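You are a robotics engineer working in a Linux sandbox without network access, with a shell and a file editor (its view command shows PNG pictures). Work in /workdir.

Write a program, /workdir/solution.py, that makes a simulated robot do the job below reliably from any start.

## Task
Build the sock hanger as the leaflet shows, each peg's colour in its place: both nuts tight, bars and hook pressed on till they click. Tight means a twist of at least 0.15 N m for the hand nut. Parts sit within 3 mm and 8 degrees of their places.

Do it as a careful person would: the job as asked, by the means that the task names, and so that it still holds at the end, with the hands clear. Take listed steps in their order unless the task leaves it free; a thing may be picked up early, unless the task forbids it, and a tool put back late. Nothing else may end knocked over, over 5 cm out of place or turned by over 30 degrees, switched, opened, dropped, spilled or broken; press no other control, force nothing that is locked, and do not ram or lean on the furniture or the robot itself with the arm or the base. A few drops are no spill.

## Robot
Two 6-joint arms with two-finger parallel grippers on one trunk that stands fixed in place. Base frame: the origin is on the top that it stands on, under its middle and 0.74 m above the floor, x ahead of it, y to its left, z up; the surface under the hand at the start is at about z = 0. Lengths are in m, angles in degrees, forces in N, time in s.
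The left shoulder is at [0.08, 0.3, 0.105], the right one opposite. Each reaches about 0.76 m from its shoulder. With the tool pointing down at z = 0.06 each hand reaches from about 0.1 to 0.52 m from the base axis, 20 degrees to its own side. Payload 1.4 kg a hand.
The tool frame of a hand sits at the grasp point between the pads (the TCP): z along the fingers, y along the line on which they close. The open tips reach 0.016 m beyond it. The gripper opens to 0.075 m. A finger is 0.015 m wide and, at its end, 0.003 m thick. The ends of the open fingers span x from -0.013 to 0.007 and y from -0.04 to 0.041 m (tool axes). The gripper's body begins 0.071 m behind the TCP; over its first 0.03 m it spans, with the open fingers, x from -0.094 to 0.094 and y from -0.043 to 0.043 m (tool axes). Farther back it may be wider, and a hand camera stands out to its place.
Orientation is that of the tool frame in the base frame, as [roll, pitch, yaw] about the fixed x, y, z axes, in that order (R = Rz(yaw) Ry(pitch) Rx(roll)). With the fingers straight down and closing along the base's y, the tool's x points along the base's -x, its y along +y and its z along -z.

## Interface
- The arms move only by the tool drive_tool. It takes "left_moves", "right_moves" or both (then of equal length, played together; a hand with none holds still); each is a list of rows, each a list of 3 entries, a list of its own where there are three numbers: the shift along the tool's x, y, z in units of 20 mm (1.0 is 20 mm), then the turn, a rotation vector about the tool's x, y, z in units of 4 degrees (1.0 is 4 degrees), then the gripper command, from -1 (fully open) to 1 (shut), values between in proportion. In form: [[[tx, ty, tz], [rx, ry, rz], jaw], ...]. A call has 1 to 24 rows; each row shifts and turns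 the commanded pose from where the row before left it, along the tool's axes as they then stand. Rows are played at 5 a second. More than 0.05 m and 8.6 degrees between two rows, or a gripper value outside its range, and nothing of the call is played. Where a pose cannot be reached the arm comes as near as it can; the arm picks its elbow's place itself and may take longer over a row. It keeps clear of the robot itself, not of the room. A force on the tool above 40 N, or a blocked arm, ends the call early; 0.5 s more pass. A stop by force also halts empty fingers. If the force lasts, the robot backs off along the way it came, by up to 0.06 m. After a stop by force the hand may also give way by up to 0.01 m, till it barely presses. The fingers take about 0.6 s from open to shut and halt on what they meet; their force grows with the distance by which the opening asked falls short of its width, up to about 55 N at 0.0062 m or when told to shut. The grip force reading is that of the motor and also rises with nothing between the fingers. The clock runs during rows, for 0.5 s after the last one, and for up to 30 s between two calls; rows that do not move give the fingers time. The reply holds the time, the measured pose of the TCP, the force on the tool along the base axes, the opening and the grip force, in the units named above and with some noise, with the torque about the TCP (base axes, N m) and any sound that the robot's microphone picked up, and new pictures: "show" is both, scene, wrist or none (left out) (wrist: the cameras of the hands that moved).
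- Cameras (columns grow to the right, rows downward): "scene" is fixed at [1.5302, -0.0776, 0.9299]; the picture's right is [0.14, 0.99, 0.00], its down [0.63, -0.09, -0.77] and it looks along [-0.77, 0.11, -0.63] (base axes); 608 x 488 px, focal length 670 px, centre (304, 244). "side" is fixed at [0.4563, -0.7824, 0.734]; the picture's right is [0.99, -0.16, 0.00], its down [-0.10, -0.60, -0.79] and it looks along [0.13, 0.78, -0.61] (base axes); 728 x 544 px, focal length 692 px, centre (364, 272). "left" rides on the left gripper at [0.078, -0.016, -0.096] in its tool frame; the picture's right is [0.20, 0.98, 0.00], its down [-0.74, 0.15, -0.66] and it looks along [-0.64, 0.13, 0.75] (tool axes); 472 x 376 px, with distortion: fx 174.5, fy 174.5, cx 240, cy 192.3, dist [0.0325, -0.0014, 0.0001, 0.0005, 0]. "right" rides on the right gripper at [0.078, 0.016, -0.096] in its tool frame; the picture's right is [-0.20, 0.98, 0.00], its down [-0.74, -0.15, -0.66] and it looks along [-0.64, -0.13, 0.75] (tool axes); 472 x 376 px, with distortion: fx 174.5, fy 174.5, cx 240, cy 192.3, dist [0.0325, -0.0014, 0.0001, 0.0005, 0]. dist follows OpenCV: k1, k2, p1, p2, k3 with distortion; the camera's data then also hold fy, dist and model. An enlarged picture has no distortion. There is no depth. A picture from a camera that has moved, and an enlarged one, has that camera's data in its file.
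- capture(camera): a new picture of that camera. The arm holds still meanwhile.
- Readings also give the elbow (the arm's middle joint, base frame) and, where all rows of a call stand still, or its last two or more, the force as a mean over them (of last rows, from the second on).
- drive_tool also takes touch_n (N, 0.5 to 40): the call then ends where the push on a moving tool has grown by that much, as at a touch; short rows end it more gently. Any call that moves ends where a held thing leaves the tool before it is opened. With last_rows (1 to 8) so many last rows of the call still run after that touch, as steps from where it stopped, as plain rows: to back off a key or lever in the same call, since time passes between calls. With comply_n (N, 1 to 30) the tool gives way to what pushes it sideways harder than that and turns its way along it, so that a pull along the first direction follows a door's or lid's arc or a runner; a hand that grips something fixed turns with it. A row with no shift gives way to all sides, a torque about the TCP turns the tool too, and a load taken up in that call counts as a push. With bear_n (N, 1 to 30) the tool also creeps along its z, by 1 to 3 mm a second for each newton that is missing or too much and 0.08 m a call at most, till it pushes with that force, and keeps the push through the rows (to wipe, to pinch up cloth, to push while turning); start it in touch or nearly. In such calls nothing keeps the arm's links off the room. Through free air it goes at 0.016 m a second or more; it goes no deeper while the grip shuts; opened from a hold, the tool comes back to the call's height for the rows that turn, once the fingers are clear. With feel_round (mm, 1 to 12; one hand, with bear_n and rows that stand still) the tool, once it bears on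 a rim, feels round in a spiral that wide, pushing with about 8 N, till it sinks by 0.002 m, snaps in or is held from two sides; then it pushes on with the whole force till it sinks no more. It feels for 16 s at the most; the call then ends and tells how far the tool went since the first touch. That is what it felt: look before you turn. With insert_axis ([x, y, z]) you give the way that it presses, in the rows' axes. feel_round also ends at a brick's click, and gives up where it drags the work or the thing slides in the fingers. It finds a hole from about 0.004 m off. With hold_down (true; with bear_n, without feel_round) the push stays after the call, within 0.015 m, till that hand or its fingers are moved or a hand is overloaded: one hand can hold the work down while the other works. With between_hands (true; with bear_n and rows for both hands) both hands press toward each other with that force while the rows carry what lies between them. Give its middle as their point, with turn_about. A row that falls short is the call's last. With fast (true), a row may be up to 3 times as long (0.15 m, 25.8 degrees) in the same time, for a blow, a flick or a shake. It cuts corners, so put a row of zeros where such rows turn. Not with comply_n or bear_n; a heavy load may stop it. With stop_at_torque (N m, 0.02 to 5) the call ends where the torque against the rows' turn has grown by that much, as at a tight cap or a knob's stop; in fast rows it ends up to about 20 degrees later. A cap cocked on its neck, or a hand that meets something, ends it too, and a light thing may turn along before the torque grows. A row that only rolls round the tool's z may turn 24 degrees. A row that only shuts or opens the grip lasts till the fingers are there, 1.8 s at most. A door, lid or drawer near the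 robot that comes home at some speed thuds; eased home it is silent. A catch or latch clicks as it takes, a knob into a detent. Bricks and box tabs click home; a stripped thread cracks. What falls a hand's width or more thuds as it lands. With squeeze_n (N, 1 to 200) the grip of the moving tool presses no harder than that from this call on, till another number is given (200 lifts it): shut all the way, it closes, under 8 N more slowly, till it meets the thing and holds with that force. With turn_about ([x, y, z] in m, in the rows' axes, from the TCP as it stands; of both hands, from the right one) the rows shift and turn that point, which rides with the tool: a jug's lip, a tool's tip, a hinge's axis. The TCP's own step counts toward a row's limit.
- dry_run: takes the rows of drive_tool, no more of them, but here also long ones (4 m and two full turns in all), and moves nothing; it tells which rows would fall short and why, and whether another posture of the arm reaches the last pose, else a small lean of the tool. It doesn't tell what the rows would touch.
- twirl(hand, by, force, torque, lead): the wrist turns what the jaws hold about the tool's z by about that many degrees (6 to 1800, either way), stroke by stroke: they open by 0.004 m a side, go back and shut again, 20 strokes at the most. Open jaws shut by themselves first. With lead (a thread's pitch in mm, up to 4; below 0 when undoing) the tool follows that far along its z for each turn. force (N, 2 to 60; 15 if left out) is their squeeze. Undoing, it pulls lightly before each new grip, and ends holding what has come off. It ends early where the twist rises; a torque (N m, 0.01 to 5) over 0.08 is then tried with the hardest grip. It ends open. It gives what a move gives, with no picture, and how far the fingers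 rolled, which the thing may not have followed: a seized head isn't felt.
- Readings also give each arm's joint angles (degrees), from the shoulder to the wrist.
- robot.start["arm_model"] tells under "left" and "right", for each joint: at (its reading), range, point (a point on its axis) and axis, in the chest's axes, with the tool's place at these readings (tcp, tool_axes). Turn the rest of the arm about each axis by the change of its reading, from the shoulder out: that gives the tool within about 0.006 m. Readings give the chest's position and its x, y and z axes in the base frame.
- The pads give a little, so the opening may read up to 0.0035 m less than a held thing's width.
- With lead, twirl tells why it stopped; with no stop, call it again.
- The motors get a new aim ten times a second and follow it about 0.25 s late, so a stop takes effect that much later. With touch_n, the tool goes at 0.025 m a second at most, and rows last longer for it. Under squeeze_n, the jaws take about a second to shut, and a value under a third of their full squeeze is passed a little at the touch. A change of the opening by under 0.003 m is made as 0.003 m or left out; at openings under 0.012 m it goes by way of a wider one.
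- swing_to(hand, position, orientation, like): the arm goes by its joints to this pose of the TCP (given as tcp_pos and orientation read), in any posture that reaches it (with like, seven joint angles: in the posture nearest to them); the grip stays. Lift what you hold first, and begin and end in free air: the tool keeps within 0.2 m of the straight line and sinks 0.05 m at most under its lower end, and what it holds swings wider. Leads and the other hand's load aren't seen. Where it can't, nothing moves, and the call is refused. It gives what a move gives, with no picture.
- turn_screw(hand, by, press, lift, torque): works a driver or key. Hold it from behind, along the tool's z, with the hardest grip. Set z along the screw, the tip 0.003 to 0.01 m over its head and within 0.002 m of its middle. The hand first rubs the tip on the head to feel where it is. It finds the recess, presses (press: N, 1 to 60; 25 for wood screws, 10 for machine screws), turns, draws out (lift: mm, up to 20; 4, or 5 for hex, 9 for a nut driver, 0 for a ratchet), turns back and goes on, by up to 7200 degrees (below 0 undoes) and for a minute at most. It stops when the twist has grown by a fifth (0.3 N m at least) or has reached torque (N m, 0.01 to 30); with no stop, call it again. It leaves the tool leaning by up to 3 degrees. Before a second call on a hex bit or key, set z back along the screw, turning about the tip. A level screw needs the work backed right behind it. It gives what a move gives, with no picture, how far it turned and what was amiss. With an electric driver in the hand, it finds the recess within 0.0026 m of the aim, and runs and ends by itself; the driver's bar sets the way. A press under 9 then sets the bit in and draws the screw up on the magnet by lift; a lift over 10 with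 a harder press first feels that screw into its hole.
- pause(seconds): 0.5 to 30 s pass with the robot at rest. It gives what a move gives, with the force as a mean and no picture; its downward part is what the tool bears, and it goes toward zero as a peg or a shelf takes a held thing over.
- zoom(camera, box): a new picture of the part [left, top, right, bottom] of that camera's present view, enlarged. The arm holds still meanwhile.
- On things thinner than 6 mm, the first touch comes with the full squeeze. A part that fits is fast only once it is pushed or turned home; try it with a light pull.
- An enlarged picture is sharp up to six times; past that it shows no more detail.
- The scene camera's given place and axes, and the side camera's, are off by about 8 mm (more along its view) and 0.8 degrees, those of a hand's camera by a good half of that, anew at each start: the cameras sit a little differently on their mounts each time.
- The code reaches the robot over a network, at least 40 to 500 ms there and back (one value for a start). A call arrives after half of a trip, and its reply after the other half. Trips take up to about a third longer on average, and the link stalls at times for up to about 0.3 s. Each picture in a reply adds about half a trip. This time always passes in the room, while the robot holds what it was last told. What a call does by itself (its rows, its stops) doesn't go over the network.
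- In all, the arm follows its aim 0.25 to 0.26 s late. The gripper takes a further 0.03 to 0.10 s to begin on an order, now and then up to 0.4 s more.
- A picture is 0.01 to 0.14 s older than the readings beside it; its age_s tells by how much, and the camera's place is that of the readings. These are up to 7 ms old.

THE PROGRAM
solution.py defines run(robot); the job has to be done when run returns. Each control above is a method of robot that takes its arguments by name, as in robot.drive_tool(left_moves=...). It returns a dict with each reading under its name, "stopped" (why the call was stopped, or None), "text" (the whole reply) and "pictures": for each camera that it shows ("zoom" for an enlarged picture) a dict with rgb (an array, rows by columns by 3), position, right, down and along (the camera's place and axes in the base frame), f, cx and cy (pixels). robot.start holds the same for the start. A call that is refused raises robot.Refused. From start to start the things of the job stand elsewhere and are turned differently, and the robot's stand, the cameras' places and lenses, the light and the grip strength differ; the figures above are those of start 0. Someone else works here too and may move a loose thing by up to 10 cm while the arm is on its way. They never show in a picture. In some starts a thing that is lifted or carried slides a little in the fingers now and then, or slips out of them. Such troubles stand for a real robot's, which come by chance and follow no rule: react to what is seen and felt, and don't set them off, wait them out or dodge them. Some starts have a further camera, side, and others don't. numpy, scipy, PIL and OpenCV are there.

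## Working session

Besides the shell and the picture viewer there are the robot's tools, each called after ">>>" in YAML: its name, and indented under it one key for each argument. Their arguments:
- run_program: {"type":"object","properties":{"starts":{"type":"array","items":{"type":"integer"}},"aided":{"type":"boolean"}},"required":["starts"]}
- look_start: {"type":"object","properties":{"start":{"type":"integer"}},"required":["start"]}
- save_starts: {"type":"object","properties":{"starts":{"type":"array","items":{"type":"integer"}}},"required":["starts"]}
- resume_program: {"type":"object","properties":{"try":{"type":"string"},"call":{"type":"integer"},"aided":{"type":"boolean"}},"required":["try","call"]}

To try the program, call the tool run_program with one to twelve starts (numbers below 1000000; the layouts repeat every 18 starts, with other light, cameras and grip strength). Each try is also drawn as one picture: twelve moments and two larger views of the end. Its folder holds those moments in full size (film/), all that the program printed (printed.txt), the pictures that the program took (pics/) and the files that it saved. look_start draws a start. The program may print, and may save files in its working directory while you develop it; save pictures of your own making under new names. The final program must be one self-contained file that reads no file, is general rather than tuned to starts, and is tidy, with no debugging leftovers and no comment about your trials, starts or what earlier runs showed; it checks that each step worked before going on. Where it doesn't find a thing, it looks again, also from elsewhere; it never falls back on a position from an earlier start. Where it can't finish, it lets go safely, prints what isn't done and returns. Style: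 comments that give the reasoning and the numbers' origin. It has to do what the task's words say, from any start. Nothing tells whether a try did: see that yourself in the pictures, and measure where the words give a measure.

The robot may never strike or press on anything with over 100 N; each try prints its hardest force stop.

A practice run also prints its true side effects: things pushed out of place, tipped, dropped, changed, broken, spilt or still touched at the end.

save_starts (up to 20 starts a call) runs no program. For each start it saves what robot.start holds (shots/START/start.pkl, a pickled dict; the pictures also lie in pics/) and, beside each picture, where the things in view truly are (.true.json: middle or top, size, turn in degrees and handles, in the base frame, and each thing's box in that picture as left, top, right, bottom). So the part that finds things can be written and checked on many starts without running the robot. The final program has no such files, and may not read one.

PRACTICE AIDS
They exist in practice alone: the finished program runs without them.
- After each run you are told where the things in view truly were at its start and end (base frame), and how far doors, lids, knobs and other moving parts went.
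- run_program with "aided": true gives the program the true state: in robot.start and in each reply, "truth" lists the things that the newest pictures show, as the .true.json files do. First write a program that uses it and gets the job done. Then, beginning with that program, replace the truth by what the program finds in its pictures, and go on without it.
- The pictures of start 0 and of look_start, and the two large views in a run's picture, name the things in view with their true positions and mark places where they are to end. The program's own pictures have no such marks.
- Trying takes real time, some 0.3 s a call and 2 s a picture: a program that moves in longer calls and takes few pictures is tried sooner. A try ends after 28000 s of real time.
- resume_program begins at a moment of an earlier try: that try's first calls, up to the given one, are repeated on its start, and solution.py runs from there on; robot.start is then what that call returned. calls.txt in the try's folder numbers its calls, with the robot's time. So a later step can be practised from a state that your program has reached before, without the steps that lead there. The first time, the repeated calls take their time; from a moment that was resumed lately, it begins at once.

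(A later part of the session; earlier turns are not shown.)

View /workdir/view/m104.png

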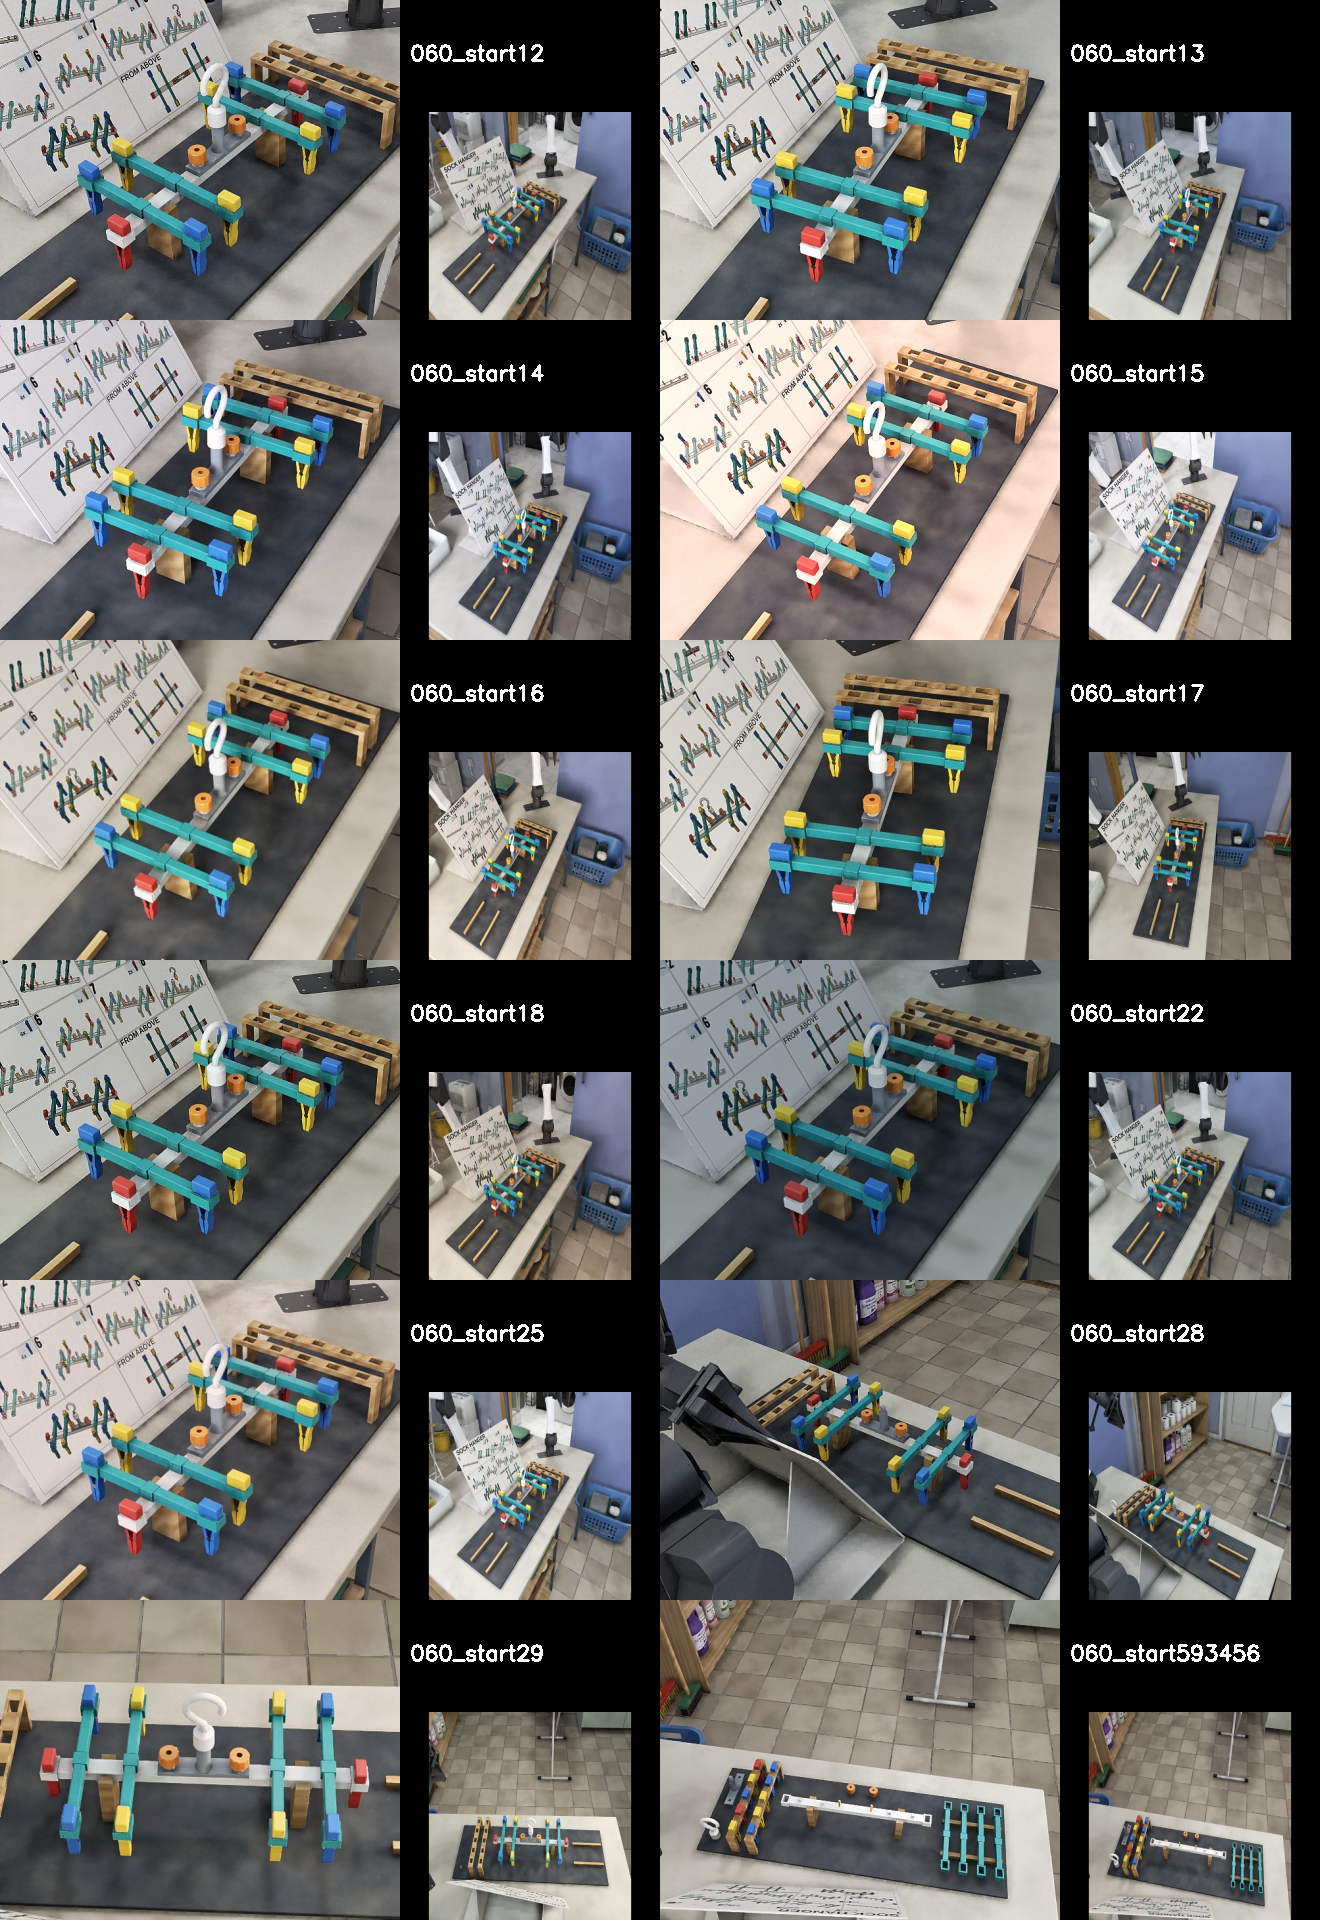

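```bash
cd /workdir && sed -n 155,180p runs/060_start13/trace.txt | cut -c1-210; echo ======; sed -n 458,480p runs/060_start17/trace.txt | cut -c1-210;  echo ======; sed -n 350,368p runs/060_start18/trace.txt | cut -c1-210; echo =====;  sed -n 152,170p runs/060_start22/trace.txt | cut -c1-210
```

```text
[46 99s] fit 119 0.92/491 left:4.7,0.3 cam:2.8,0.0 leaflet:15.4,0.9(0.90/243) cpu0.2
[46 99s] leaflet [-757.61  192.11    0.     -0.     -0.     56.88]
[46 99s] checkpoint parked
[46 99s] cpu 5
[46 99s] plan nut 1.0 189 [('left', [-30.0, 100.0, 8.0], (44, 6), 68), ('left', [23.0, -188.0, -0.0], (44, -13), 65)]
[50 108s] fit 120 0.80/561 left:1.6,0.3 cam:4.4,0.0 nut:0.9,0.3(0.74/72) cpu0.2
[52 110s] fit 121 0.80/214 left:0.2,0.0 cpu0.1
[53 111s]   grip [-0.48  0.53 -0.14]
[59 119s] fit 122 0.74/218 left:1.8,0.4 cam:0.5,0.0 nut:1.4,0.1(0.72/85) cpu0.2
[64 124s] fit 123 0.79/308 left:0.8,0.3 cam:0.9,0.0 nut:1.7,0.5(0.74/86) cpu0.2
[64 124s] nut [ 1.3  -1.03 -0.    0.    0.    0.54] spine [ 0.  0. -0.  0.  0.  0.]
[64 124s] plan nut 1.2 77 [('left', [30.0, 100.0, 8.0], (47, 5), 50), ('left', [-67.0, -184.0, 0.0], (47, -13), 98)]
[67 130s] fit 124 0.78/500 left:1.4,0.2 cam:1.7,0.0 nut:1.6,0.0(0.00/82) cpu0.2
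[67 130s] TROUBLE the nut is not where it was
[70 133s] fit 125 0.96/812 tray:0.8,0.0(0.97/335) cpu0.4
[70 133s] tray [-0.78  0.07 -0.    0.   -0.   -0.01]
[71 133s] fit 126 0.00/0 blue:0.0,0.0(0.00/0) cpu0.0
[71 133s] fit 127 0.00/0 blue:0.0,0.0(0.00/0) cpu0.0
[71 133s] fit 128 0.00/0 blue:0.0,0.0(0.00/0) cpu0.0
[71 133s] fit 129 0.00/0 yellow:0.0,0.0(0.00/0) cpu0.0
[71 133s] fit 130 0.00/0 yellow:0.0,0.0(0.00/0) cpu0.0
[71 133s] fit 131 0.00/0 yellow:0.0,0.0(0.00/0) cpu0.0
[71 133s] fit 132 0.00/0 yellow:0.0,0.0(0.00/0) cpu0.0
[71 133s] fit 133 0.00/0 blue:0.0,0.0(0.00/0) cpu0.0
[71 133s] fit 134 0.00/0 red:0.0,0.0(0.00/0) cpu0.0
[71 133s] fit 135 0.00/0 red:0.0,0.0(0.00/0) cpu0.0
======
[556 857s] tray [ 1.05 -0.47 -0.   -0.   -0.   -0.27]
[556 857s] checkpoint nut1
[556 857s] cpu 15
[556 857s] plan nut 2.3 473 [('right', [46.0, -196.0, -0.0], (41, 14), 107), ('right', [-38.0, -1.0, 107.0], (41, 80), 58)]
[560 868s] fit 233 0.68/370 BAD[0.42, 0.95] right:2.4,0.7 cam:1.4,0.0 nut:2.6,0.2(0.74/74) cpu0.2
[563 871s] fit 234 0.69/369 BAD[0.43, 0.95] x5 right:2.2,0.7 cam:1.5,0.0 nut:2.5,0.4(0.76/75) cpu0.7
[564 871s] fit 235 0.87/808 tray:0.3,0.0(0.95/328) cpu0.3
[564 871s] tray [ 0.27  0.06 -0.   -0.   -0.   -0.  ]
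[564 871s] fit 236 0.69/367 BAD[0.44, 0.95] x5 right:2.3,0.7 cam:1.6,0.0 nut:2.5,0.4(0.78/73) cpu0.6
[565 871s] fit 237 0.62/569 BAD[0.42, 0.96, 0.52] x5 right:2.7,0.6 cam:1.6,0.0 nut:2.4,0.3(0.66/94) cpu1.8
[565 871s] TROUBLE the nut is not where it was
[568 878s] fit 238 0.87/793 tray:0.1,0.0(0.95/329) cpu0.3
[568 878s] tray [ 0.13 -0.06 -0.   -0.   -0.    0.  ]
[569 878s] fit 239 0.00/0 blue:0.0,0.0(0.00/0) cpu0.0
[569 878s] fit 240 0.00/0 blue:0.0,0.0(0.00/0) cpu0.0
[569 878s] fit 241 0.00/0 blue:0.0,0.0(0.00/0) cpu0.0
[569 878s] fit 242 0.00/0 blue:0.0,0.0(0.00/0) cpu0.0
[569 878s] fit 243 0.00/0 yellow:0.0,0.0(0.00/0) cpu0.0
[569 878s] fit 244 0.00/0 yellow:0.0,0.0(0.00/0) cpu0.0
[569 878s] fit 245 0.00/0 yellow:0.0,0.0(0.00/0) cpu0.0
[569 878s] fit 246 0.00/0 yellow:0.0,0.0(0.00/0) cpu0.0
[569 878s] fit 247 0.00/0 red:0.0,0.0(0.00/0) cpu0.0
[569 878s] fit 248 0.00/0 red:0.0,0.0(0.00/0) cpu0.0
======
[328 414s] fit 195 0.77/879 left:1.0,0.4 cam:0.3,0.0 post:0.6,0.5(0.88/257) spine:0.7,0.2(0.90/273) cpu0.2
[328 414s]   peck 7 seen [ -1.07  -0.46 -10.28] [-0.32 -0.41 -0.33] base [-0.59 -0.04 -0.39 -0.19  0.01  0.  ]
[329 416s]   down [ 1.46 -0.45  0.48  0.04 -0.28  0.11] [ 0.9 -2.3  1.6]
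[333 418s] fit 196 0.86/1218 left:1.3,0.5 cam:0.5,0.0 post:0.5,1.1(0.94/215) spine:0.7,0.1(0.92/206) cpu0.3
[333 418s] post [-0.35 -0.29 -0.07 -1.06  0.21  0.22] spine [-0.25 -0.55 -0.35 -0.9   0.08 -0.05]
[333 418s] checkpoint post
[333 418s] cpu 6
[333 418s] plan nut 2.5 658 [('right', [55.0, -189.0, 0.0], (44, 111), 109), ('right', [38.0, -0.0, 105.0], (43, 90), 54)]
[337 432s] fit 197 0.70/742 right:1.9,0.4 cam:0.9,0.0 nut:5.4,0.1(0.06/62) cpu0.2
[337 432s] TROUBLE the nut is not where it was
[340 434s] fit 198 0.93/932 tray:0.2,0.0(0.92/429) cpu0.3
[340 434s] tray [-0.14 -0.19 -0.    0.    0.    0.01]
[341 434s] fit 199 0.00/0 blue:0.0,0.0(0.00/0) cpu0.0
[341 434s] fit 200 0.00/0 blue:0.0,0.0(0.00/0) cpu0.0
[341 434s] fit 201 0.00/0 blue:0.0,0.0(0.00/0) cpu0.0
[341 434s] fit 202 0.00/0 blue:0.0,0.0(0.00/0) cpu0.0
[341 434s] fit 203 0.00/0 yellow:0.0,0.0(0.00/0) cpu0.0
[341 434s] fit 204 0.00/0 red:0.0,0.0(0.00/0) cpu0.0
[341 434s] fit 205 0.00/0 red:0.0,0.0(0.00/0) cpu0.0
=====
[36 73s] route cpu 3.5
[40 93s] fit 118 0.90/262 left:4.2,0.7 cam:0.2,0.0 leaflet:7.0,0.8(0.90/181) cpu0.2
[40 93s] leaflet [-730.95  201.41   62.45   -0.46   -1.18   55.87]
[47 103s] fit 119 0.90/442 left:1.7,0.7 cam:1.8,0.0 leaflet:15.1,0.4(0.88/233) cpu0.3
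[47 103s] leaflet [-754.83  198.66    0.     -0.     -0.     56.42]
[47 103s] checkpoint parked
[47 103s] cpu 6
[47 103s] plan nut 1.0 244 [('left', [-31.0, 100.0, 8.0], (41, 7), 69), ('left', [32.0, -182.0, 0.0], (41, 0), 59)]
[50 111s] fit 120 0.66/561 left:2.9,0.4 cam:1.7,0.0 nut:2.9,0.0(0.00/81) cpu0.3
[50 111s] TROUBLE the nut is not where it was
[53 114s] fit 121 0.96/817 tray:1.3,0.0(0.97/355) cpu0.4
[53 114s] tray [-1.31 -0.22 -0.    0.   -0.01  0.02]
[54 114s] fit 122 0.00/0 blue:0.0,0.0(0.00/0) cpu0.0
[54 114s] fit 123 0.55/11 blue:1.4,1.1(0.55/11) cpu0.0
[54 114s] fit 124 0.00/0 blue:0.0,0.0(0.00/0) cpu0.0
[54 114s] fit 125 1.00/1 yellow:0.2,0.2(1.00/1) cpu0.0
[54 114s] fit 126 0.00/0 yellow:0.0,0.0(0.00/0) cpu0.0
[54 114s] fit 127 0.00/0 yellow:0.0,0.0(0.00/0) cpu0.0
[54 114s] fit 128 0.00/0 yellow:0.0,0.0(0.00/0) cpu0.0
```

```bash
cd /workdir && for p in "13 67 90" "18 337 360" "22 50 75" "17 556 620" "15 72 135"; do set -- $p; echo "=== $1"; awk -v a=$2 -v b=$3 '{n=substr($1,2)+0} n>=a&&n<=b' runs/060_start$1/trace.txt | grep -v "fit .* \(blue\|yellow\|red\|bar\|post\|hook\):" | grep -v "^\S* \S* fit [0-9]* [0-9./]* nut:" | cut -c1-200 | head -40; done
```

```text
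=== 13
[67 130s] fit 124 0.78/500 left:1.4,0.2 cam:1.7,0.0 nut:1.6,0.0(0.00/82) cpu0.2
[67 130s] TROUBLE the nut is not where it was
[70 133s] fit 125 0.96/812 tray:0.8,0.0(0.97/335) cpu0.4
[70 133s] tray [-0.78  0.07 -0.    0.   -0.   -0.01]
[71 133s] strays []
[72 133s] fit 143 0.97/437 cam:0.7,0.0 spine:0.3,0.1(0.98/128) cpu0.2
[72 133s] fit 173 0.08/26 BAD[0.08] nut:4.9,0.3(0.08/26) cpu0.0
[72 133s] fit 174 0.13/30 BAD[0.13] nut:4.6,1.0(0.13/30) cpu0.0
[72 133s] fit 175 0.24/38 BAD[0.24] nut:7.5,0.0(0.24/38) cpu0.0
[72 133s] fit 176 0.16/31 BAD[0.16] nut:5.4,0.2(0.16/31) cpu0.0
[72 133s] fit 178 0.12/32 BAD[0.12] nut:2.8,0.7(0.12/32) cpu0.0
[72 133s] fit 179 0.12/32 BAD[0.12] nut:1.3,0.0(0.12/32) cpu0.0
[72 133s] fit 180 0.30/33 BAD[0.3] nut:7.3,0.4(0.30/33) cpu0.0
[72 133s] fit 181 0.15/34 BAD[0.15] nut:2.8,2.4(0.15/34) cpu0.0
[72 133s] fit 182 0.20/25 BAD[0.2] nut:3.1,1.0(0.20/25) cpu0.0
[72 133s] fit 184 0.31/26 BAD[0.31] nut:1.4,9.0(0.31/26) cpu0.0
[72 133s] fit 187 0.24/29 BAD[0.24] nut:2.5,4.3(0.24/29) cpu0.0
[72 133s] fit 189 0.17/30 BAD[0.17] nut:3.7,11.3(0.17/30) cpu0.0
[72 133s] fit 190 0.33/33 BAD[0.33] nut:7.8,11.2(0.33/33) cpu0.0
[72 133s] fit 191 0.30/33 BAD[0.3] nut:9.3,14.2(0.30/33) cpu0.0
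[72 133s] fit 192 0.23/30 BAD[0.23] nut:0.8,4.8(0.23/30) cpu0.0
[72 133s] fit 193 0.30/33 BAD[0.3] nut:7.0,14.0(0.30/33) cpu0.0
[72 133s] fit 194 0.27/26 BAD[0.27] nut:3.9,5.6(0.27/26) cpu0.0
[72 133s] fit 195 0.21/38 BAD[0.21] nut:3.7,9.1(0.21/38) cpu0.0
[72 133s] fit 196 0.19/32 BAD[0.19] nut:0.6,5.0(0.19/32) cpu0.0
[72 133s] fit 197 0.31/26 BAD[0.31] nut:0.9,8.8(0.31/26) cpu0.0
[72 133s] fit 198 0.28/29 BAD[0.28] nut:1.8,20.1(0.28/29) cpu0.0
[72 133s] fit 199 0.33/30 BAD[0.33] nut:1.2,9.6(0.33/30) cpu0.0
[72 133s] fit 200 0.28/32 BAD[0.28] nut:1.1,11.0(0.28/32) cpu0.0
[72 133s] locate nut 1.02 [-30.86  25.45   8.    -0.     0.01   5.43]
[76 149s] fit 201 0.88/571 x5 right:9.2,3.2 cpu2.1
[76 149s] locate nut 1.19 [-30.34  25.2    8.    -0.     0.01   6.22]
[77 149s] fit 213 0.89/130 x2 nut:0.2,0.6(0.89/130) cpu0.2
[77 149s] fit 214 0.89/134 x2 nut:0.1,0.7(0.89/134) cpu0.2
[77 149s] fit 215 0.61/132 x2 nut:0.8,2.4(0.61/132) cpu0.2
[77 149s] fit 216 0.34/119 BAD[0.45, 0.44, 0.21] x2 nut:1.7,4.9(0.34/119) cpu0.2
[77 149s] fit 217 0.36/137 BAD[0.38, 0.45, 0.28] x2 nut:5.9,26.8(0.36/137) cpu0.2
[77 149s] fit 218 0.36/138 BAD[0.38, 0.45, 0.26] x2 nut:1.5,1.2(0.36/138) cpu0.2
[77 149s] fit 219 0.65/133 x2 nut:4.0,17.2(0.65/133) cpu0.2
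[77 149s] fit 220 0.66/134 x2 nut:3.3,11.9(0.66/134) cpu0.2
=== 18
[337 432s] fit 197 0.70/742 right:1.9,0.4 cam:0.9,0.0 nut:5.4,0.1(0.06/62) cpu0.2
[337 432s] TROUBLE the nut is not where it was
[340 434s] fit 198 0.93/932 tray:0.2,0.0(0.92/429) cpu0.3
[340 434s] tray [-0.14 -0.19 -0.    0.    0.    0.01]
[341 434s] strays []
[342 434s] fit 211 0.93/387 cam:0.6,0.0 spine:0.1,0.7(0.95/57) cpu0.2
[342 434s] fit 212 0.12/32 BAD[0.12] nut:0.2,0.0(0.12/32) cpu0.0
[342 434s] fit 214 0.07/14 BAD[0.07] nut:0.1,0.0(0.07/14) cpu0.0
[342 434s] fit 215 0.18/11 BAD[0.18] nut:1.6,0.0(0.18/11) cpu0.0
[342 434s] fit 216 0.18/11 BAD[0.18] nut:1.6,0.0(0.18/11) cpu0.0
[342 434s] fit 233 0.12/8 BAD[0.12] nut:0.1,1.4(0.12/8) cpu0.0
[342 434s] fit 234 0.00/5 BAD[0.0] nut:2.0,1.5(0.00/5) cpu0.0
[342 434s] fit 235 0.00/8 BAD[0.0] nut:0.0,0.0(0.00/8) cpu0.0
[342 434s] fit 240 0.00/5 BAD[0.0] nut:0.0,0.1(0.00/5) cpu0.0
[342 434s] fit 247 0.19/26 BAD[0.19] nut:4.5,1.4(0.19/26) cpu0.0
[342 434s] fit 249 0.27/22 BAD[0.27] nut:5.6,1.2(0.27/22) cpu0.0
[342 434s] fit 250 0.26/23 BAD[0.26] nut:6.2,5.7(0.26/23) cpu0.0
[342 434s] locate nut 1.02 [   0.79 -241.9     0.     -0.01   -0.01  -21.95]
[346 449s] fit 269 0.75/258 left:3.5,0.3 cpu0.2
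[346 449s] fit 270 0.12/32 BAD[0.12, 0.0] nut:0.2,0.0(0.12/32) cpu0.0
[346 449s] fit 299 0.60/68 BAD[0.27, 0.87] nut:1.5,0.4(0.60/68) cpu0.0
[346 449s] fit 300 0.58/67 BAD[0.18, 0.87] nut:2.3,0.9(0.58/67) cpu0.0
[346 449s] fit 301 0.54/68 BAD[0.21, 0.79] nut:2.9,0.5(0.54/68) cpu0.0
[346 449s] fit 302 0.62/68 BAD[0.27, 0.89] nut:1.7,2.4(0.62/68) cpu0.0
[346 449s] fit 303 0.58/64 BAD[0.13, 0.83] nut:3.7,2.1(0.58/64) cpu0.0
[346 449s] fit 304 0.62/66 BAD[0.28, 0.89] nut:1.7,1.2(0.62/66) cpu0.0
[346 449s] fit 305 0.61/70 BAD[0.29, 0.83] nut:3.4,1.7(0.61/70) cpu0.0
[346 449s] fit 306 0.60/65 BAD[0.16, 0.88] nut:3.9,0.4(0.60/65) cpu0.0
[346 449s] fit 307 0.56/71 BAD[0.23, 0.8] nut:7.3,0.1(0.56/71) cpu0.0
[346 449s] fit 308 0.55/69 BAD[0.25, 0.81] nut:11.1,3.5(0.55/69) cpu0.0
[346 449s] fit 310 0.62/72 BAD[0.33, 0.87] nut:0.8,5.6(0.62/72) cpu0.0
[346 449s] fit 312 0.56/66 BAD[0.36, 0.71] nut:1.2,23.5(0.56/66) cpu0.0
[346 449s] fit 316 0.32/68 BAD[0.32, 0.32] nut:2.0,8.6(0.32/68) cpu0.0
[346 449s] fit 317 0.30/67 BAD[0.44, 0.2] nut:5.3,14.3(0.30/67) cpu0.0
[346 449s] fit 319 0.35/68 BAD[0.34, 0.36] nut:1.0,0.6(0.35/68) cpu0.0
[346 449s] fit 320 0.55/71 BAD[0.21, 0.79] nut:4.5,8.0(0.55/71) cpu0.0
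[346 449s] fit 321 0.33/69 BAD[0.34, 0.32] nut:5.6,8.3(0.33/69) cpu0.0
[346 449s] fit 322 0.53/73 BAD[0.75, 0.32] nut:10.8,15.4(0.53/73) cpu0.0
[346 449s] fit 324 0.43/56 BAD[0.35, 0.5] nut:4.2,14.6(0.43/56) cpu0.0
[346 449s] fit 325 0.48/52 BAD[0.33, 0.64] nut:3.6,6.4(0.48/52) cpu0.1
=== 22
[50 111s] fit 120 0.66/561 left:2.9,0.4 cam:1.7,0.0 nut:2.9,0.0(0.00/81) cpu0.3
[50 111s] TROUBLE the nut is not where it was
[53 114s] fit 121 0.96/817 tray:1.3,0.0(0.97/355) cpu0.4
[53 114s] tray [-1.31 -0.22 -0.    0.   -0.01  0.02]
[54 114s] strays []
[55 114s] fit 139 0.95/466 cam:1.0,0.0 spine:0.1,0.0(0.99/115) cpu0.2
[55 114s] fit 147 0.24/17 BAD[0.24] nut:3.5,0.0(0.24/17) cpu0.0
[55 114s] fit 148 0.21/19 BAD[0.21] nut:5.1,0.4(0.21/19) cpu0.0
[55 114s] fit 161 0.20/25 BAD[0.2] nut:0.7,0.5(0.20/25) cpu0.0
[55 114s] fit 162 0.20/20 BAD[0.2] nut:6.9,4.2(0.20/20) cpu0.0
[55 114s] fit 164 0.11/19 BAD[0.11] nut:0.5,4.3(0.11/19) cpu0.0
[55 114s] locate nut 0.98 [-97.38  48.95   7.99  -0.     0.   -36.08]
[60 127s] fit 197 0.94/554 left:2.9,0.4 cpu0.3
[60 127s] locate nut 1.22 [-96.92  49.3    7.99   0.     0.    25.08]
[61 127s] fit 209 0.91/116 x2 nut:0.3,0.4(0.91/116) cpu0.2
[61 127s] fit 210 0.91/110 x2 nut:0.3,6.0(0.91/110) cpu0.2
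[61 127s] fit 211 0.67/132 x2 nut:0.9,2.2(0.67/132) cpu0.2
[61 127s] fit 212 0.34/108 BAD[0.5, 0.26, 0.32] x2 nut:6.3,21.7(0.34/108) cpu0.2
[61 127s] fit 213 0.38/108 BAD[0.52, 0.29, 0.38] x2 nut:4.0,6.3(0.38/108) cpu0.1
[61 127s] fit 214 0.30/125 BAD[0.46, 0.16, 0.31] x2 nut:0.9,3.0(0.30/125) cpu0.2
[61 127s] fit 215 0.73/131 x2 nut:5.8,23.3(0.73/131) cpu0.2
[61 127s] fit 216 0.73/128 x2 nut:1.5,5.5(0.73/128) cpu0.2
[61 127s] fit 217 0.72/123 x2 nut:8.4,34.3(0.72/123) cpu0.2
[61 127s] fit 218 0.39/114 BAD[0.57, 0.28, 0.42] x2 nut:8.5,26.3(0.39/114) cpu0.2
[61 127s] fit 219 0.41/116 BAD[0.59, 0.28, 0.44] x2 nut:3.6,3.0(0.41/116) cpu0.1
[61 127s] fit 220 0.29/118 BAD[0.52, 0.27, 0.2] x2 nut:7.1,24.5(0.29/118) cpu0.2
[61 127s] fit 221 0.60/121 x2 nut:6.3,25.3(0.60/121) cpu0.2
[61 127s] fit 222 0.55/121 BAD[0.77, 0.36, 0.62] x2 nut:1.7,2.6(0.55/121) cpu0.2
[61 127s] fit 223 0.61/130 x2 nut:8.0,32.1(0.61/130) cpu0.2
[61 127s] stance [1.58 1.62 1.19 0.82 0.85 0.95 1.36 1.36 1.34 0.87 0.88 0.84 1.15 1.1  1.15]
[61 127s] plan nut 1.2 409 [('left', [-97.0, 49.0, 8.0], (44, -54), 58), ('left', [32.0, -182.0, 0.0], (44, 0), 65)]
[64 139s] fit 224 0.85/770 left:2.2,0.6 cam:2.0,0.0 nut:0.2,0.2(0.88/78) cpu0.3
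[66 142s] fit 225 0.86/240 left:0.1,0.1 cpu0.2
[67 144s]   grip [-0.41 -0.65 -0.57]
[73 154s] fit 226 0.87/279 left:1.8,0.4 cam:0.2,0.0 nut:0.8,2.4(0.74/81) cpu0.2
=== 17
[556 857s] fit 232 0.89/757 tray:1.2,0.3(0.96/313) cpu0.4
[556 857s] tray [ 1.05 -0.47 -0.   -0.   -0.   -0.27]
[556 857s] checkpoint nut1
[556 857s] cpu 15
[556 857s] plan nut 2.3 473 [('right', [46.0, -196.0, -0.0], (41, 14), 107), ('right', [-38.0, -1.0, 107.0], (41, 80), 58)]
[560 868s] fit 233 0.68/370 BAD[0.42, 0.95] right:2.4,0.7 cam:1.4,0.0 nut:2.6,0.2(0.74/74) cpu0.2
[563 871s] fit 234 0.69/369 BAD[0.43, 0.95] x5 right:2.2,0.7 cam:1.5,0.0 nut:2.5,0.4(0.76/75) cpu0.7
[564 871s] fit 235 0.87/808 tray:0.3,0.0(0.95/328) cpu0.3
[564 871s] tray [ 0.27  0.06 -0.   -0.   -0.   -0.  ]
[564 871s] fit 236 0.69/367 BAD[0.44, 0.95] x5 right:2.3,0.7 cam:1.6,0.0 nut:2.5,0.4(0.78/73) cpu0.6
[565 871s] fit 237 0.62/569 BAD[0.42, 0.96, 0.52] x5 right:2.7,0.6 cam:1.6,0.0 nut:2.4,0.3(0.66/94) cpu1.8
[565 871s] TROUBLE the nut is not where it was
[568 878s] fit 238 0.87/793 tray:0.1,0.0(0.95/329) cpu0.3
[568 878s] tray [ 0.13 -0.06 -0.   -0.   -0.    0.  ]
[569 878s] strays []
[570 878s] fit 250 0.93/420 cam:0.5,0.0 spine:0.8,0.4(0.94/52) cpu0.2
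[570 878s] locate nut 0.97 [  46.71 -194.73    0.01   -0.      0.01  -45.62]
[573 886s] fit 308 0.91/336 right:4.1,0.6 cpu0.2
[573 886s] fit 338 0.55/71 BAD[0.26, 0.69] nut:2.4,2.0(0.55/71) cpu0.0
[573 886s] fit 339 0.56/71 BAD[0.36, 0.7] nut:2.7,1.1(0.56/71) cpu0.0
[573 886s] fit 351 0.60/58 BAD[0.32, 0.74] nut:2.6,3.1(0.60/58) cpu0.0
[573 886s] fit 352 0.40/67 BAD[0.1, 0.65] nut:2.0,2.3(0.40/67) cpu0.0
[573 886s] fit 353 0.48/66 BAD[0.17, 0.67] nut:3.1,6.0(0.48/66) cpu0.0
[573 886s] fit 354 0.41/66 BAD[0.17, 0.59] nut:1.8,0.7(0.41/66) cpu0.0
[573 886s] fit 355 0.23/70 BAD[0.29, 0.2] nut:5.8,1.2(0.23/70) cpu0.0
[573 886s] fit 356 0.34/67 BAD[0.36, 0.33] nut:2.4,3.4(0.34/67) cpu0.0
[573 886s] fit 357 0.35/72 BAD[0.34, 0.35] nut:2.2,4.1(0.35/72) cpu0.0
[573 886s] fit 358 0.51/70 BAD[0.25, 0.65] nut:4.1,10.6(0.51/70) cpu0.1
[573 886s] fit 359 0.30/64 BAD[0.3, 0.3] nut:2.5,1.7(0.30/64) cpu0.0
[573 886s] fit 360 0.43/65 BAD[0.25, 0.54] nut:4.3,6.4(0.43/65) cpu0.0
[573 886s] locate nut 0.93 [  48.11 -197.04   -1.56   -7.51    3.99  144.63]
[574 886s] fit 366 0.65/124 x2 nut:1.2,3.6(0.65/124) cpu0.1
[574 886s] fit 367 0.71/114 x2 nut:1.5,2.0(0.71/114) cpu0.1
[574 886s] fit 368 0.41/128 BAD[0.58, 0.14, 0.54] x2 nut:1.1,3.8(0.41/128) cpu0.1
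[574 886s] fit 369 0.40/113 BAD[0.59, 0.44, 0.29] x2 nut:0.8,2.0(0.40/113) cpu0.1
[574 886s] fit 370 0.33/123 BAD[0.41, 0.26, 0.33] x2 nut:3.1,1.3(0.33/123) cpu0.1
[574 886s] fit 371 0.29/121 BAD[0.35, 0.21, 0.32] x2 nut:5.0,12.2(0.29/121) cpu0.1
[574 886s] fit 372 0.56/126 BAD[0.81, 0.32, 0.63] x2 nut:6.3,28.0(0.56/126) cpu0.1
[574 886s] fit 373 0.53/121 BAD[0.79, 0.25, 0.61] x2 nut:1.3,0.2(0.53/121) cpu0.1
[574 886s] fit 374 0.43/134 BAD[0.46, 0.53, 0.33] x2 nut:1.7,6.1(0.43/134) cpu0.1
=== 15
[74 139s] fit 138 0.65/321 BAD[0.35, 0.83] left:1.0,0.7 cam:0.3,0.0 nut:1.3,3.9(0.57/83) cpu0.2
[74 139s] fit 139 0.64/315 BAD[0.33, 0.83] left:0.9,0.7 cam:0.3,0.0 nut:1.4,3.4(0.55/77) cpu0.2
[74 139s] fit 140 0.60/35 x3 left:0.3,0.0 cam:0.0,0.0 nut:0.2,1.4(0.60/35) cpu0.1
[74 139s] fit 141 0.65/315 BAD[0.32, 0.83] left:0.8,0.6 cam:0.4,0.0 nut:1.4,3.9(0.57/77) cpu0.2
[74 139s] fit 142 0.55/29 x3 left:0.7,0.1 cam:0.0,0.0 nut:1.0,1.1(0.55/29) cpu0.1
[74 139s] fit 143 0.66/309 BAD[0.36, 0.83] left:0.9,0.7 cam:0.3,0.0 nut:0.9,1.8(0.62/71) cpu0.2
[74 139s] fit 144 0.59/29 x3 left:1.0,0.1 cam:0.1,0.0 nut:1.4,1.6(0.59/29) cpu0.1
[74 139s] fit 145 0.64/314 BAD[0.32, 0.82] left:0.8,0.6 cam:0.4,0.0 nut:1.0,3.2(0.54/76) cpu0.1
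[74 139s] fit 146 0.54/28 x3 left:0.7,0.1 cam:0.0,0.0 nut:1.2,1.2(0.54/28) cpu0.1
[74 139s] fit 147 0.66/312 BAD[0.33, 0.84] left:0.6,0.6 cam:0.4,0.0 nut:1.1,3.3(0.61/74) cpu0.1
[74 139s] fit 148 0.62/29 x3 left:0.7,0.1 cam:0.0,0.0 nut:1.2,0.9(0.62/29) cpu0.1
[76 139s] fit 149 0.65/307 BAD[0.32, 0.84] left:0.5,0.6 cam:0.4,0.0 nut:1.1,3.2(0.55/69) cpu0.2
[79 144s] fit 150 0.68/311 BAD[0.42, 0.83] x5 left:0.6,0.7 cam:0.3,0.0 nut:2.5,5.4(0.67/73) cpu0.8
[80 144s] fit 151 0.96/905 tray:0.4,0.1(0.97/374) cpu0.3
[80 144s] tray [ 0.39  0.21  0.   -0.    0.01 -0.06]
[80 144s] fit 152 0.68/311 BAD[0.41, 0.83] x5 left:0.7,0.7 cam:0.5,0.0 nut:2.3,4.3(0.68/73) cpu0.9
[81 144s] fit 153 0.65/476 BAD[0.45, 0.84, 0.54] x5 left:8.1,1.6 cam:0.7,0.0 nut:7.6,3.0(0.77/88) cpu2.0
[81 144s] TROUBLE the nut is not seen in the hand
[84 154s] fit 154 0.86/316 left:1.7,0.5 cam:0.5,0.0 nut:2.3,3.1(0.63/84) cpu0.2
[84 154s] fit 155 0.85/318 left:1.5,0.5 cam:0.4,0.0 nut:1.9,3.4(0.59/86) cpu0.2
[84 154s] fit 156 0.53/36 x3 left:0.1,0.0 cam:0.0,0.0 nut:0.3,0.8(0.53/36) cpu0.1
[84 154s] fit 157 0.86/326 left:1.7,0.5 cam:0.4,0.0 nut:1.7,4.1(0.67/94) cpu0.2
[84 154s] fit 158 0.60/35 x3 left:0.3,0.0 cam:0.1,0.0 nut:0.5,0.4(0.60/35) cpu0.1
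[84 154s] fit 159 0.85/311 left:1.6,0.5 cam:0.5,0.0 nut:1.9,3.5(0.57/79) cpu0.2
[84 154s] fit 160 0.54/39 x3 left:0.2,0.0 cam:0.1,0.0 nut:0.2,1.0(0.54/39) cpu0.1
[84 154s] fit 161 0.87/311 left:1.7,0.5 cam:0.4,0.0 nut:2.4,2.5(0.67/79) cpu0.2
[84 154s] fit 162 0.54/37 x3 left:0.2,0.0 cam:0.1,0.0 nut:0.2,0.7(0.54/37) cpu0.1
[84 154s] fit 163 0.86/310 left:1.6,0.5 cam:0.5,0.0 nut:2.9,1.9(0.62/78) cpu0.2
[84 154s] fit 164 0.53/36 x3 left:0.1,0.0 cam:0.0,0.0 nut:0.3,0.5(0.53/36) cpu0.1
[89 162s] fit 165 0.85/466 left:1.3,0.2 cam:0.5,0.0 nut:2.4,0.0(0.63/82) cpu0.2
[89 162s] nut [ 1.97  1.4  -0.    0.    0.    0.03] spine [0. 0. 0. 0. 0. 0.]
[89 162s] plan nut 1.2 92 [('left', [32.0, 99.0, 8.0], (44, 5), 48), ('left', [-67.0, -191.0, -0.0], (44, -9), 96)]
[92 164s] fit 166 0.89/489 left:1.2,0.3 cam:0.1,0.0 nut:0.5,0.1(0.81/74) cpu0.2
[94 166s] fit 167 0.74/209 left:0.7,0.1 cpu0.1
[97 170s]   grip [0.95 0.91 0.3 ]
[103 178s] fit 168 0.61/312 BAD[0.21, 0.82] left:2.1,0.7 cam:0.7,0.0 nut:2.4,2.2(0.48/77) cpu0.3
[103 178s] fit 169 0.65/311 BAD[0.31, 0.83] left:1.4,0.8 cam:0.6,0.0 nut:2.4,3.0(0.62/78) cpu0.2
[103 178s] fit 170 0.70/33 x3 left:0.6,0.1 cam:0.0,0.0 nut:0.7,1.0(0.70/33) cpu0.1
[103 178s] fit 171 0.60/311 BAD[0.22, 0.82] left:2.1,0.8 cam:0.6,0.0 nut:3.3,3.5(0.48/75) cpu0.2
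[103 178s] fit 172 0.61/33 x3 left:0.6,0.1 cam:0.0,0.0 nut:0.6,1.1(0.61/33) cpu0.1
```

```bash
cd /workdir && cat src/70_cell.py && cat dev/pp.py
```

```text
# ---------------------------------------------------------------- the workplace

def cube(middle, half):
    return np.asarray(middle) + np.array(list(np.ndindex(2, 2, 2))) * 2 * np.asarray(half) - half


def spaced(path, step):
    """The same path of joints in even steps."""
    done = np.r_[0, np.cumsum(np.linalg.norm(np.diff(path, axis=0) * (1, 1, 1, 0.6, 0.6, 0.4), axis=1) + 1e-9)]
    marks = np.linspace(0, done[-1], int(done[-1] / step) + 3)
    return np.transpose([np.interp(marks, done, column) for column in path.T])


def relaxed(path, faults):
    """Bends a path, like a taut string, away from where it has faults (Gauss-Newton)."""
    for turn in range(26):
        path = spaced(path, max(5 - 0.17 * turn, 2.2 - 0.02 * turn) * DEG)
        trials = path[1:-1, None] + 0.002 * np.eye(7, 6, -1)
        miss = faults(trials.reshape(-1, 6)).reshape(len(trials), 7, -1) + 4 * MM
        if turn > 15 and miss.max() < 2.5 * MM:
            break
        weight = (miss[:, :1] > 0) / np.sqrt(1 + np.sum(miss[:, :1] > 0, 2, keepdims=True))
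        rates = (miss[:, 1:] - miss[:, :1]) / 0.002 * weight
        bend = np.diff(np.eye(len(path)), 2, axis=0)
        tension = 0.002 * np.kron(bend.T @ bend + 0.01 * np.eye(len(path)), np.eye(6))[6:-6, 6:-6]
        pull = (rates @ (miss[:, :1] * weight).transpose(0, 2, 1)).ravel() + 0.002 * (bend.T @ bend @ path)[1:-1].ravel()
        step = np.linalg.solve(block_diag(*(rates @ rates.transpose(0, 2, 1))) + tension + 0.001 * np.eye(len(pull)), pull)
        path[1:-1] -= np.clip(step, -5 * DEG, 5 * DEG).reshape(-1, 6)
    return path


class Cell:
    """All that is known of the workplace, with the means to look at it and to move in it."""

    # Postures in which an arm is well out of the other one's way.
    HOME = {'left': np.array([-6, -25, 75, 76, 0, 0]) * DEG, 'right': np.array([-45, 20, 55, 80, 0, 0]) * DEG}

    def __init__(self, robot):
        self.robot, pictures = robot, robot.start['pictures']
        self.arms = [Arm(robot, side) for side in ('left', 'right')]
        self.fixed = [Camera(name, pictures[name], Frame(camera_pose(pictures[name]), spread((8, 8, 14), 0.8)))
                      for name in ('scene', 'side') if name in pictures]
        self.stand = [Frame(np.eye(4), shape=TRUNK_SHAPE, name='trunk')] + [arm.foot for arm in self.arms]
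        self.things, self.random = [], np.random.default_rng(0)
        self.missed = []  # things that are being looked for, and may yet be where they were

    def add(self, name, T, parent=ROOM):
        self.things.append(Frame(T, None, parent, SHAPES[name], name))
        return self.things[-1]

    def other(self, arm):
        return self.arms[arm is self.arms[0]]

    def kit(self):
        return [thing for thing in self.things if thing.name != 'leaflet']

    def scene(self):
        return self.things + self.stand + [body for arm in self.arms for body in arm.bodies()]

    # --- looking

    def snap(self, camera, points=None):
        """An enlarged picture of the region that holds these points (the whole view if left out)."""
        arm = next((arm for arm in self.arms if arm.camera is camera), None)
        if arm and crook(arm.q) < 40 * DEG:
            self.robot.pause(seconds=0.8)  # an outstretched arm quivers after a move
        box = [0, 0, *map(int, camera.size)] if points is None else camera.box_round(points)
        picture = self.robot.zoom(camera=camera.name, box=box)['pictures']['zoom']
        if arm:
            q = arm.kin.joints(camera_pose(picture) @ inv(arm.told_mount))
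            arm.set_joints(q if np.all(np.abs(q - arm.q) < 2 * DEG) else arm.q)
        return View(picture, camera.frame)

    def refit_tray(self):
        """The tray slides a little under side loads, and more if something catches on it."""
        region = apply(self.tray.T, cube((0, 0, 0.06), (0.3, 0.12, 0.06)))
        views = [self.snap(camera, region) for camera in self.fixed]
        for doubt, tries in ((4, 1), (15, 4), (40, 6)):
            self.tray.cov = standing(doubt, doubt / 4)
            fit = Fit(views, self.kit(), self.scene(), [self.tray]).solve(tries)
            say('tray', pose_step(fit.priors[0], self.tray.T) * MMD)
            if fit.agrees():
                return
            fit.undo()

    def fit(self, shots, free, bodies, attempts=4):
        """Takes pictures (each shot is a camera and a region), and fits the `free` frames to them, and with
        these the cameras and hands concerned. If the views don't bear that out, it waits till all is still
        and tries harder with new ones, then looks whether the tray has slid, then doubts the hands."""
        views = [self.snap(*shot) for shot in shots]
        eyes = [view.eye for view in views]
        arms = {arm: arm.cov for arm in self.arms if any(arm.hand in frame.chain() for frame in eyes + bodies)}
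        free = [arm.hand for arm in arms] + [camera.frame for camera in self.fixed if camera.frame in eyes] + free
        unsure = any(np.trace(arm.hand.cov[:3, :3]) > (8 * MM) ** 2 for arm in arms)
        for attempt in range(attempts if arms else 2):
            if attempt == 1:
                self.robot.pause(seconds=1.5)
                views = [self.snap(*shot) for shot in shots]
            if attempt == 2:
                self.refit_tray()
            if attempt == 3:
                views = views + [self.snap(arm.camera) for arm in arms if arm.camera.frame in eyes]
                for arm in arms:
                    arm.trust(arm.cov + arm.first_cov)
            fit = Fit(views, bodies, self.scene(), free).solve(5 if attempt or unsure else 1)
            if fit.agrees():
                return fit
            fit.undo()
        for arm, cov in arms.items():
            arm.trust(cov)
        return fit

    def keep(self, fit, body=None, least=0.4):
        """Undoes a fit that is not borne out or doesn't show the body. Else the hands and the fixed cameras
        are calibrated by it, though not beyond some tenths of a millimetre, as the shapes have their faults."""
        if not (fit.agrees() and fit.shows(body, least)):
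            fit.undo()
            return False
        for arm in self.arms:
            if arm.hand in fit.free:
                info = np.linalg.inv(fit.cov_of(arm.hand) + spread(0.25, 0.1)) + 0.02 * np.linalg.inv(arm.hand.cov)
                arm.learn_place(fit.priors[fit.free.index(arm.hand)], np.linalg.inv(info))
        for camera in self.fixed:
            if camera.frame in fit.free:
                camera.frame.cov = fit.cov_of(camera.frame) + spread((0.3, 0.3, 1), 0.02)
        return True

    def find_mount(self, arm):
        """The fingers, open and nearly shut, show where the camera truly sits on the hand."""
        tip = cube((-0.02, 0, -0.012), (0.032, 0.014, 0.034))
        for opening in (FULL_OPENING, 0.02):
            arm.set_jaws(opening)
            tips = np.concatenate([apply(finger.world(), tip) for finger in arm.fingers])
            fit = Fit([self.snap(arm.camera, tips)], arm.fingers, self.scene(), [arm.camera.frame]).solve()
            if fit.support()[0] < 0.4:
                fit.undo()
                return False
            arm.camera.frame.cov = fit.cov + spread(0.4, 0.1)
        return True

    # --- moving

    def gaps(self, arm, joints, opening, ignore=(), load=None, reach=0.03):
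        """The gap from each point of an arm and its load to all else, for a batch of true joints."""
        tools, links = arm.layout(joints)
        skin = arm.skin(opening)
        if load is not None:
            skin = np.r_[skin, apply(load.T, SKINS[load.name])]
        points = skin @ tools[:, :3, :3].transpose(0, 2, 1) + tools[:, None, :3, 3]
        shoulder, upper = links[:, :1], unit(links[:, 3:4] - links[:, :1])
        along = np.clip(np.sum((points - shoulder) * upper, 2, keepdims=True), 0, UPPER_ARM)
        own = np.linalg.norm(points - shoulder - along * upper, axis=2) - LINK_RADIUS - 8 * MM
        of_skin = np.minimum(np.minimum(points[..., 2], own), reach)
        of_links = np.full(links.shape[:2], reach + LINK_RADIUS)
        low, high = points.min(1), points.max(1)
        for body in self.scene() + self.missed:
            if body in ignore or body is arm.load or body in arm.bodies():
                continue
            T = body.world()
            corners = apply(T, cube(body.shape.middle, (body.shape.high - body.shape.low) / 2))
            near = np.nonzero(np.all((high > corners.min(0) - reach) & (low < corners.max(0) + reach), 1))[0]
            if len(near):
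                of_skin[near] = np.minimum(of_skin[near], body.shape.gap(apply(inv(T), points[near]), reach))
            if body.name == 'corners' or (body is not arm.foot and corners[:, 2].max() > 0.135):
                of_links = np.minimum(of_links, body.shape.gap(apply(inv(T), links), reach + LINK_RADIUS))
        if load is not None and load.shape.radius > 0.15:  # it moves with the arm, so it may come 1 cm nearer to it
            T = tools @ load.T
            to_load = load.shape.gap((links - T[:, None, :3, 3]) @ T[:, :3, :3], reach + LINK_RADIUS)
            of_links = np.minimum(of_links, to_load + 0.01)
        return np.c_[of_skin, of_links - LINK_RADIUS]

    def route(self, arm, goal, opening, room, lean=math.pi):
        """A path of true joints that keeps `room` from things (near its ends, what these have)
        and leans the hand by no more than `lean`; None if none is found."""
        start = arm.joints()
        ends = np.array([start, goal])
        had, tips = self.gaps(arm, ends, opening, load=arm.load, reach=room), arm.kin.tool(ends)
        least, play = np.minimum(had.min(0) - MM, 4 * MM), min(4 * DEG, *arm.kin.margin(ends))

        def faults(joints):
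            """By how much each demand is missed, in metres or, for angles, as an arc of 0.2 m."""
            tools = arm.kin.tool(joints)
            away = np.linalg.norm(tools[:, None, :3, 3] - tips[:, :3, 3], axis=2)
            need = np.minimum(room, (had.min(1) - 4 * MM + 0.12 * away).min(1))
            leaning = np.arccos(np.clip((tools[:, :3, :3] @ tips[0, 2, :3])[:, 2], -1, 1))
            return np.c_[np.maximum(need[:, None], least) - self.gaps(arm, joints, opening, load=arm.load, reach=room + 6 * MM),
                         0.2 * (leaning - lean), 0.2 * (play - 2 * DEG - arm.kin.margin(joints))]

        # Drawing the shoulder back raises the hand from any posture. Plain arches come first, then bent
        # ones, which may miss the demands by a little more each time.
        arches = [np.array([start, start - back, goal - back, goal]) for back in np.outer((0, 6, 12, 22), np.eye(6)[1] * DEG)]
        for k, arch in enumerate(arches + arches[::-1]):
            path = spaced(arch if k < len(arches) else relaxed(arch, faults), 1.5 * DEG)
            allowed = max(MM, (k - 3) * max(1.2 * MM, 0.13 * had.min()))
            if all(faults(path[i::5]).max() < allowed for i in range(min(5, len(path)))):
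                return path
        return None

    def draw_back(self, arm):
        """Draws a load out from under things, level and toward the wrist, if that way is free."""
        T = shift(*-0.06 * unit((arm.hand.T[:3, 2] + 0.3 * (arm.hand.T[:3, 3] - arm.kin.base)) * (1, 1, 0))) @ arm.hand.T
        path = arm.line(arm.hand.T, T)
        if arm.load is None or arm.kin.margin(path).min() <= 0 or self.gaps(arm, path[1:], arm.width, load=arm.load).min() <= MM:
            return False
        arm.slide(T, 0.4)
        return True

    def travel(self, arm, T, opening=None, pace=1.0, room=0.018, lean=math.pi):
        """Goes round things to a tool pose or a posture. The room allows for an arm that cuts corners."""
        goal = arm.joints(T) if np.ndim(T) == 2 else T
        if arm.kin.margin(goal) < -3 * DEG:
            raise Trouble(f'out of the {arm.side} arm\'s reach')
        for attempt in range(4):
            path = self.route(arm, goal, max(arm.width, opening or 0), room, lean)
            if path is not None:
                break
            if attempt == 3 or not self.draw_back(arm):
                raise Trouble(f'no free way for the {arm.side} arm')
        if opening is not None:
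            arm.jaw = 1 - 2 * opening / FULL_OPENING
        ahead = path
        for _ in range(3):
            stopped = arm.follow(ahead, pace)['stopped']
            if not stopped:
                return
            # A laden arm can trail so far that it counts as blocked. If it meets no force, it goes on more slowly.
            at, pace = np.abs(path - arm.joints()).max(1).argmin(), 0.6 * pace
            if 'blocked' not in stopped or np.linalg.norm(arm.force) > 8:
                break
            ahead = np.r_[[arm.joints()], path[at:]]
        if arm.load is not None:  # it goes back the way it came, as there may be nothing under it here
            arm.follow(np.r_[[arm.joints()], path[at::-1]], pace)
        raise Trouble(f'the {arm.side} arm was stopped: {stopped}')

    def rest(self, arm):
        if np.abs(arm.joints() - self.HOME[arm.side]).max() > 3 * DEG:
            self.travel(arm, self.HOME[arm.side])
import sys
exec(open('/workdir/dev/lg.py').read())
from PIL import Image, ImageDraw
out=sys.argv[1]; cols=int(sys.argv[2]); ims=[]
for spec in sys.argv[3:]:
    run,ns=spec.split(':')
    d,S,LOG,FF,K=load(run); pf=picfiles(d,LOG)
    sel=[]
    for t in ns.split(','):
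        if '-' in t: a,b=map(int,t.split('-')); sel+=[n for n in range(a,b+1) if n in pf]
        else: sel.append(int(t))
    for n in sel:
        if n in pf:
            im=Image.open(pf[n]).convert('RGB').resize((472,376)); ImageDraw.Draw(im).text((4,360),run[-7:]+' '+str(n),fill=(255,0,0)); ims.append(im)
rows=-(-len(ims)//cols); M=Image.new('RGB',(472*cols,376*rows))
for i,im in enumerate(ims): M.paste(im,(i%cols*472,i//cols*376))
M.save('/workdir/view/'+out+'.png')
```

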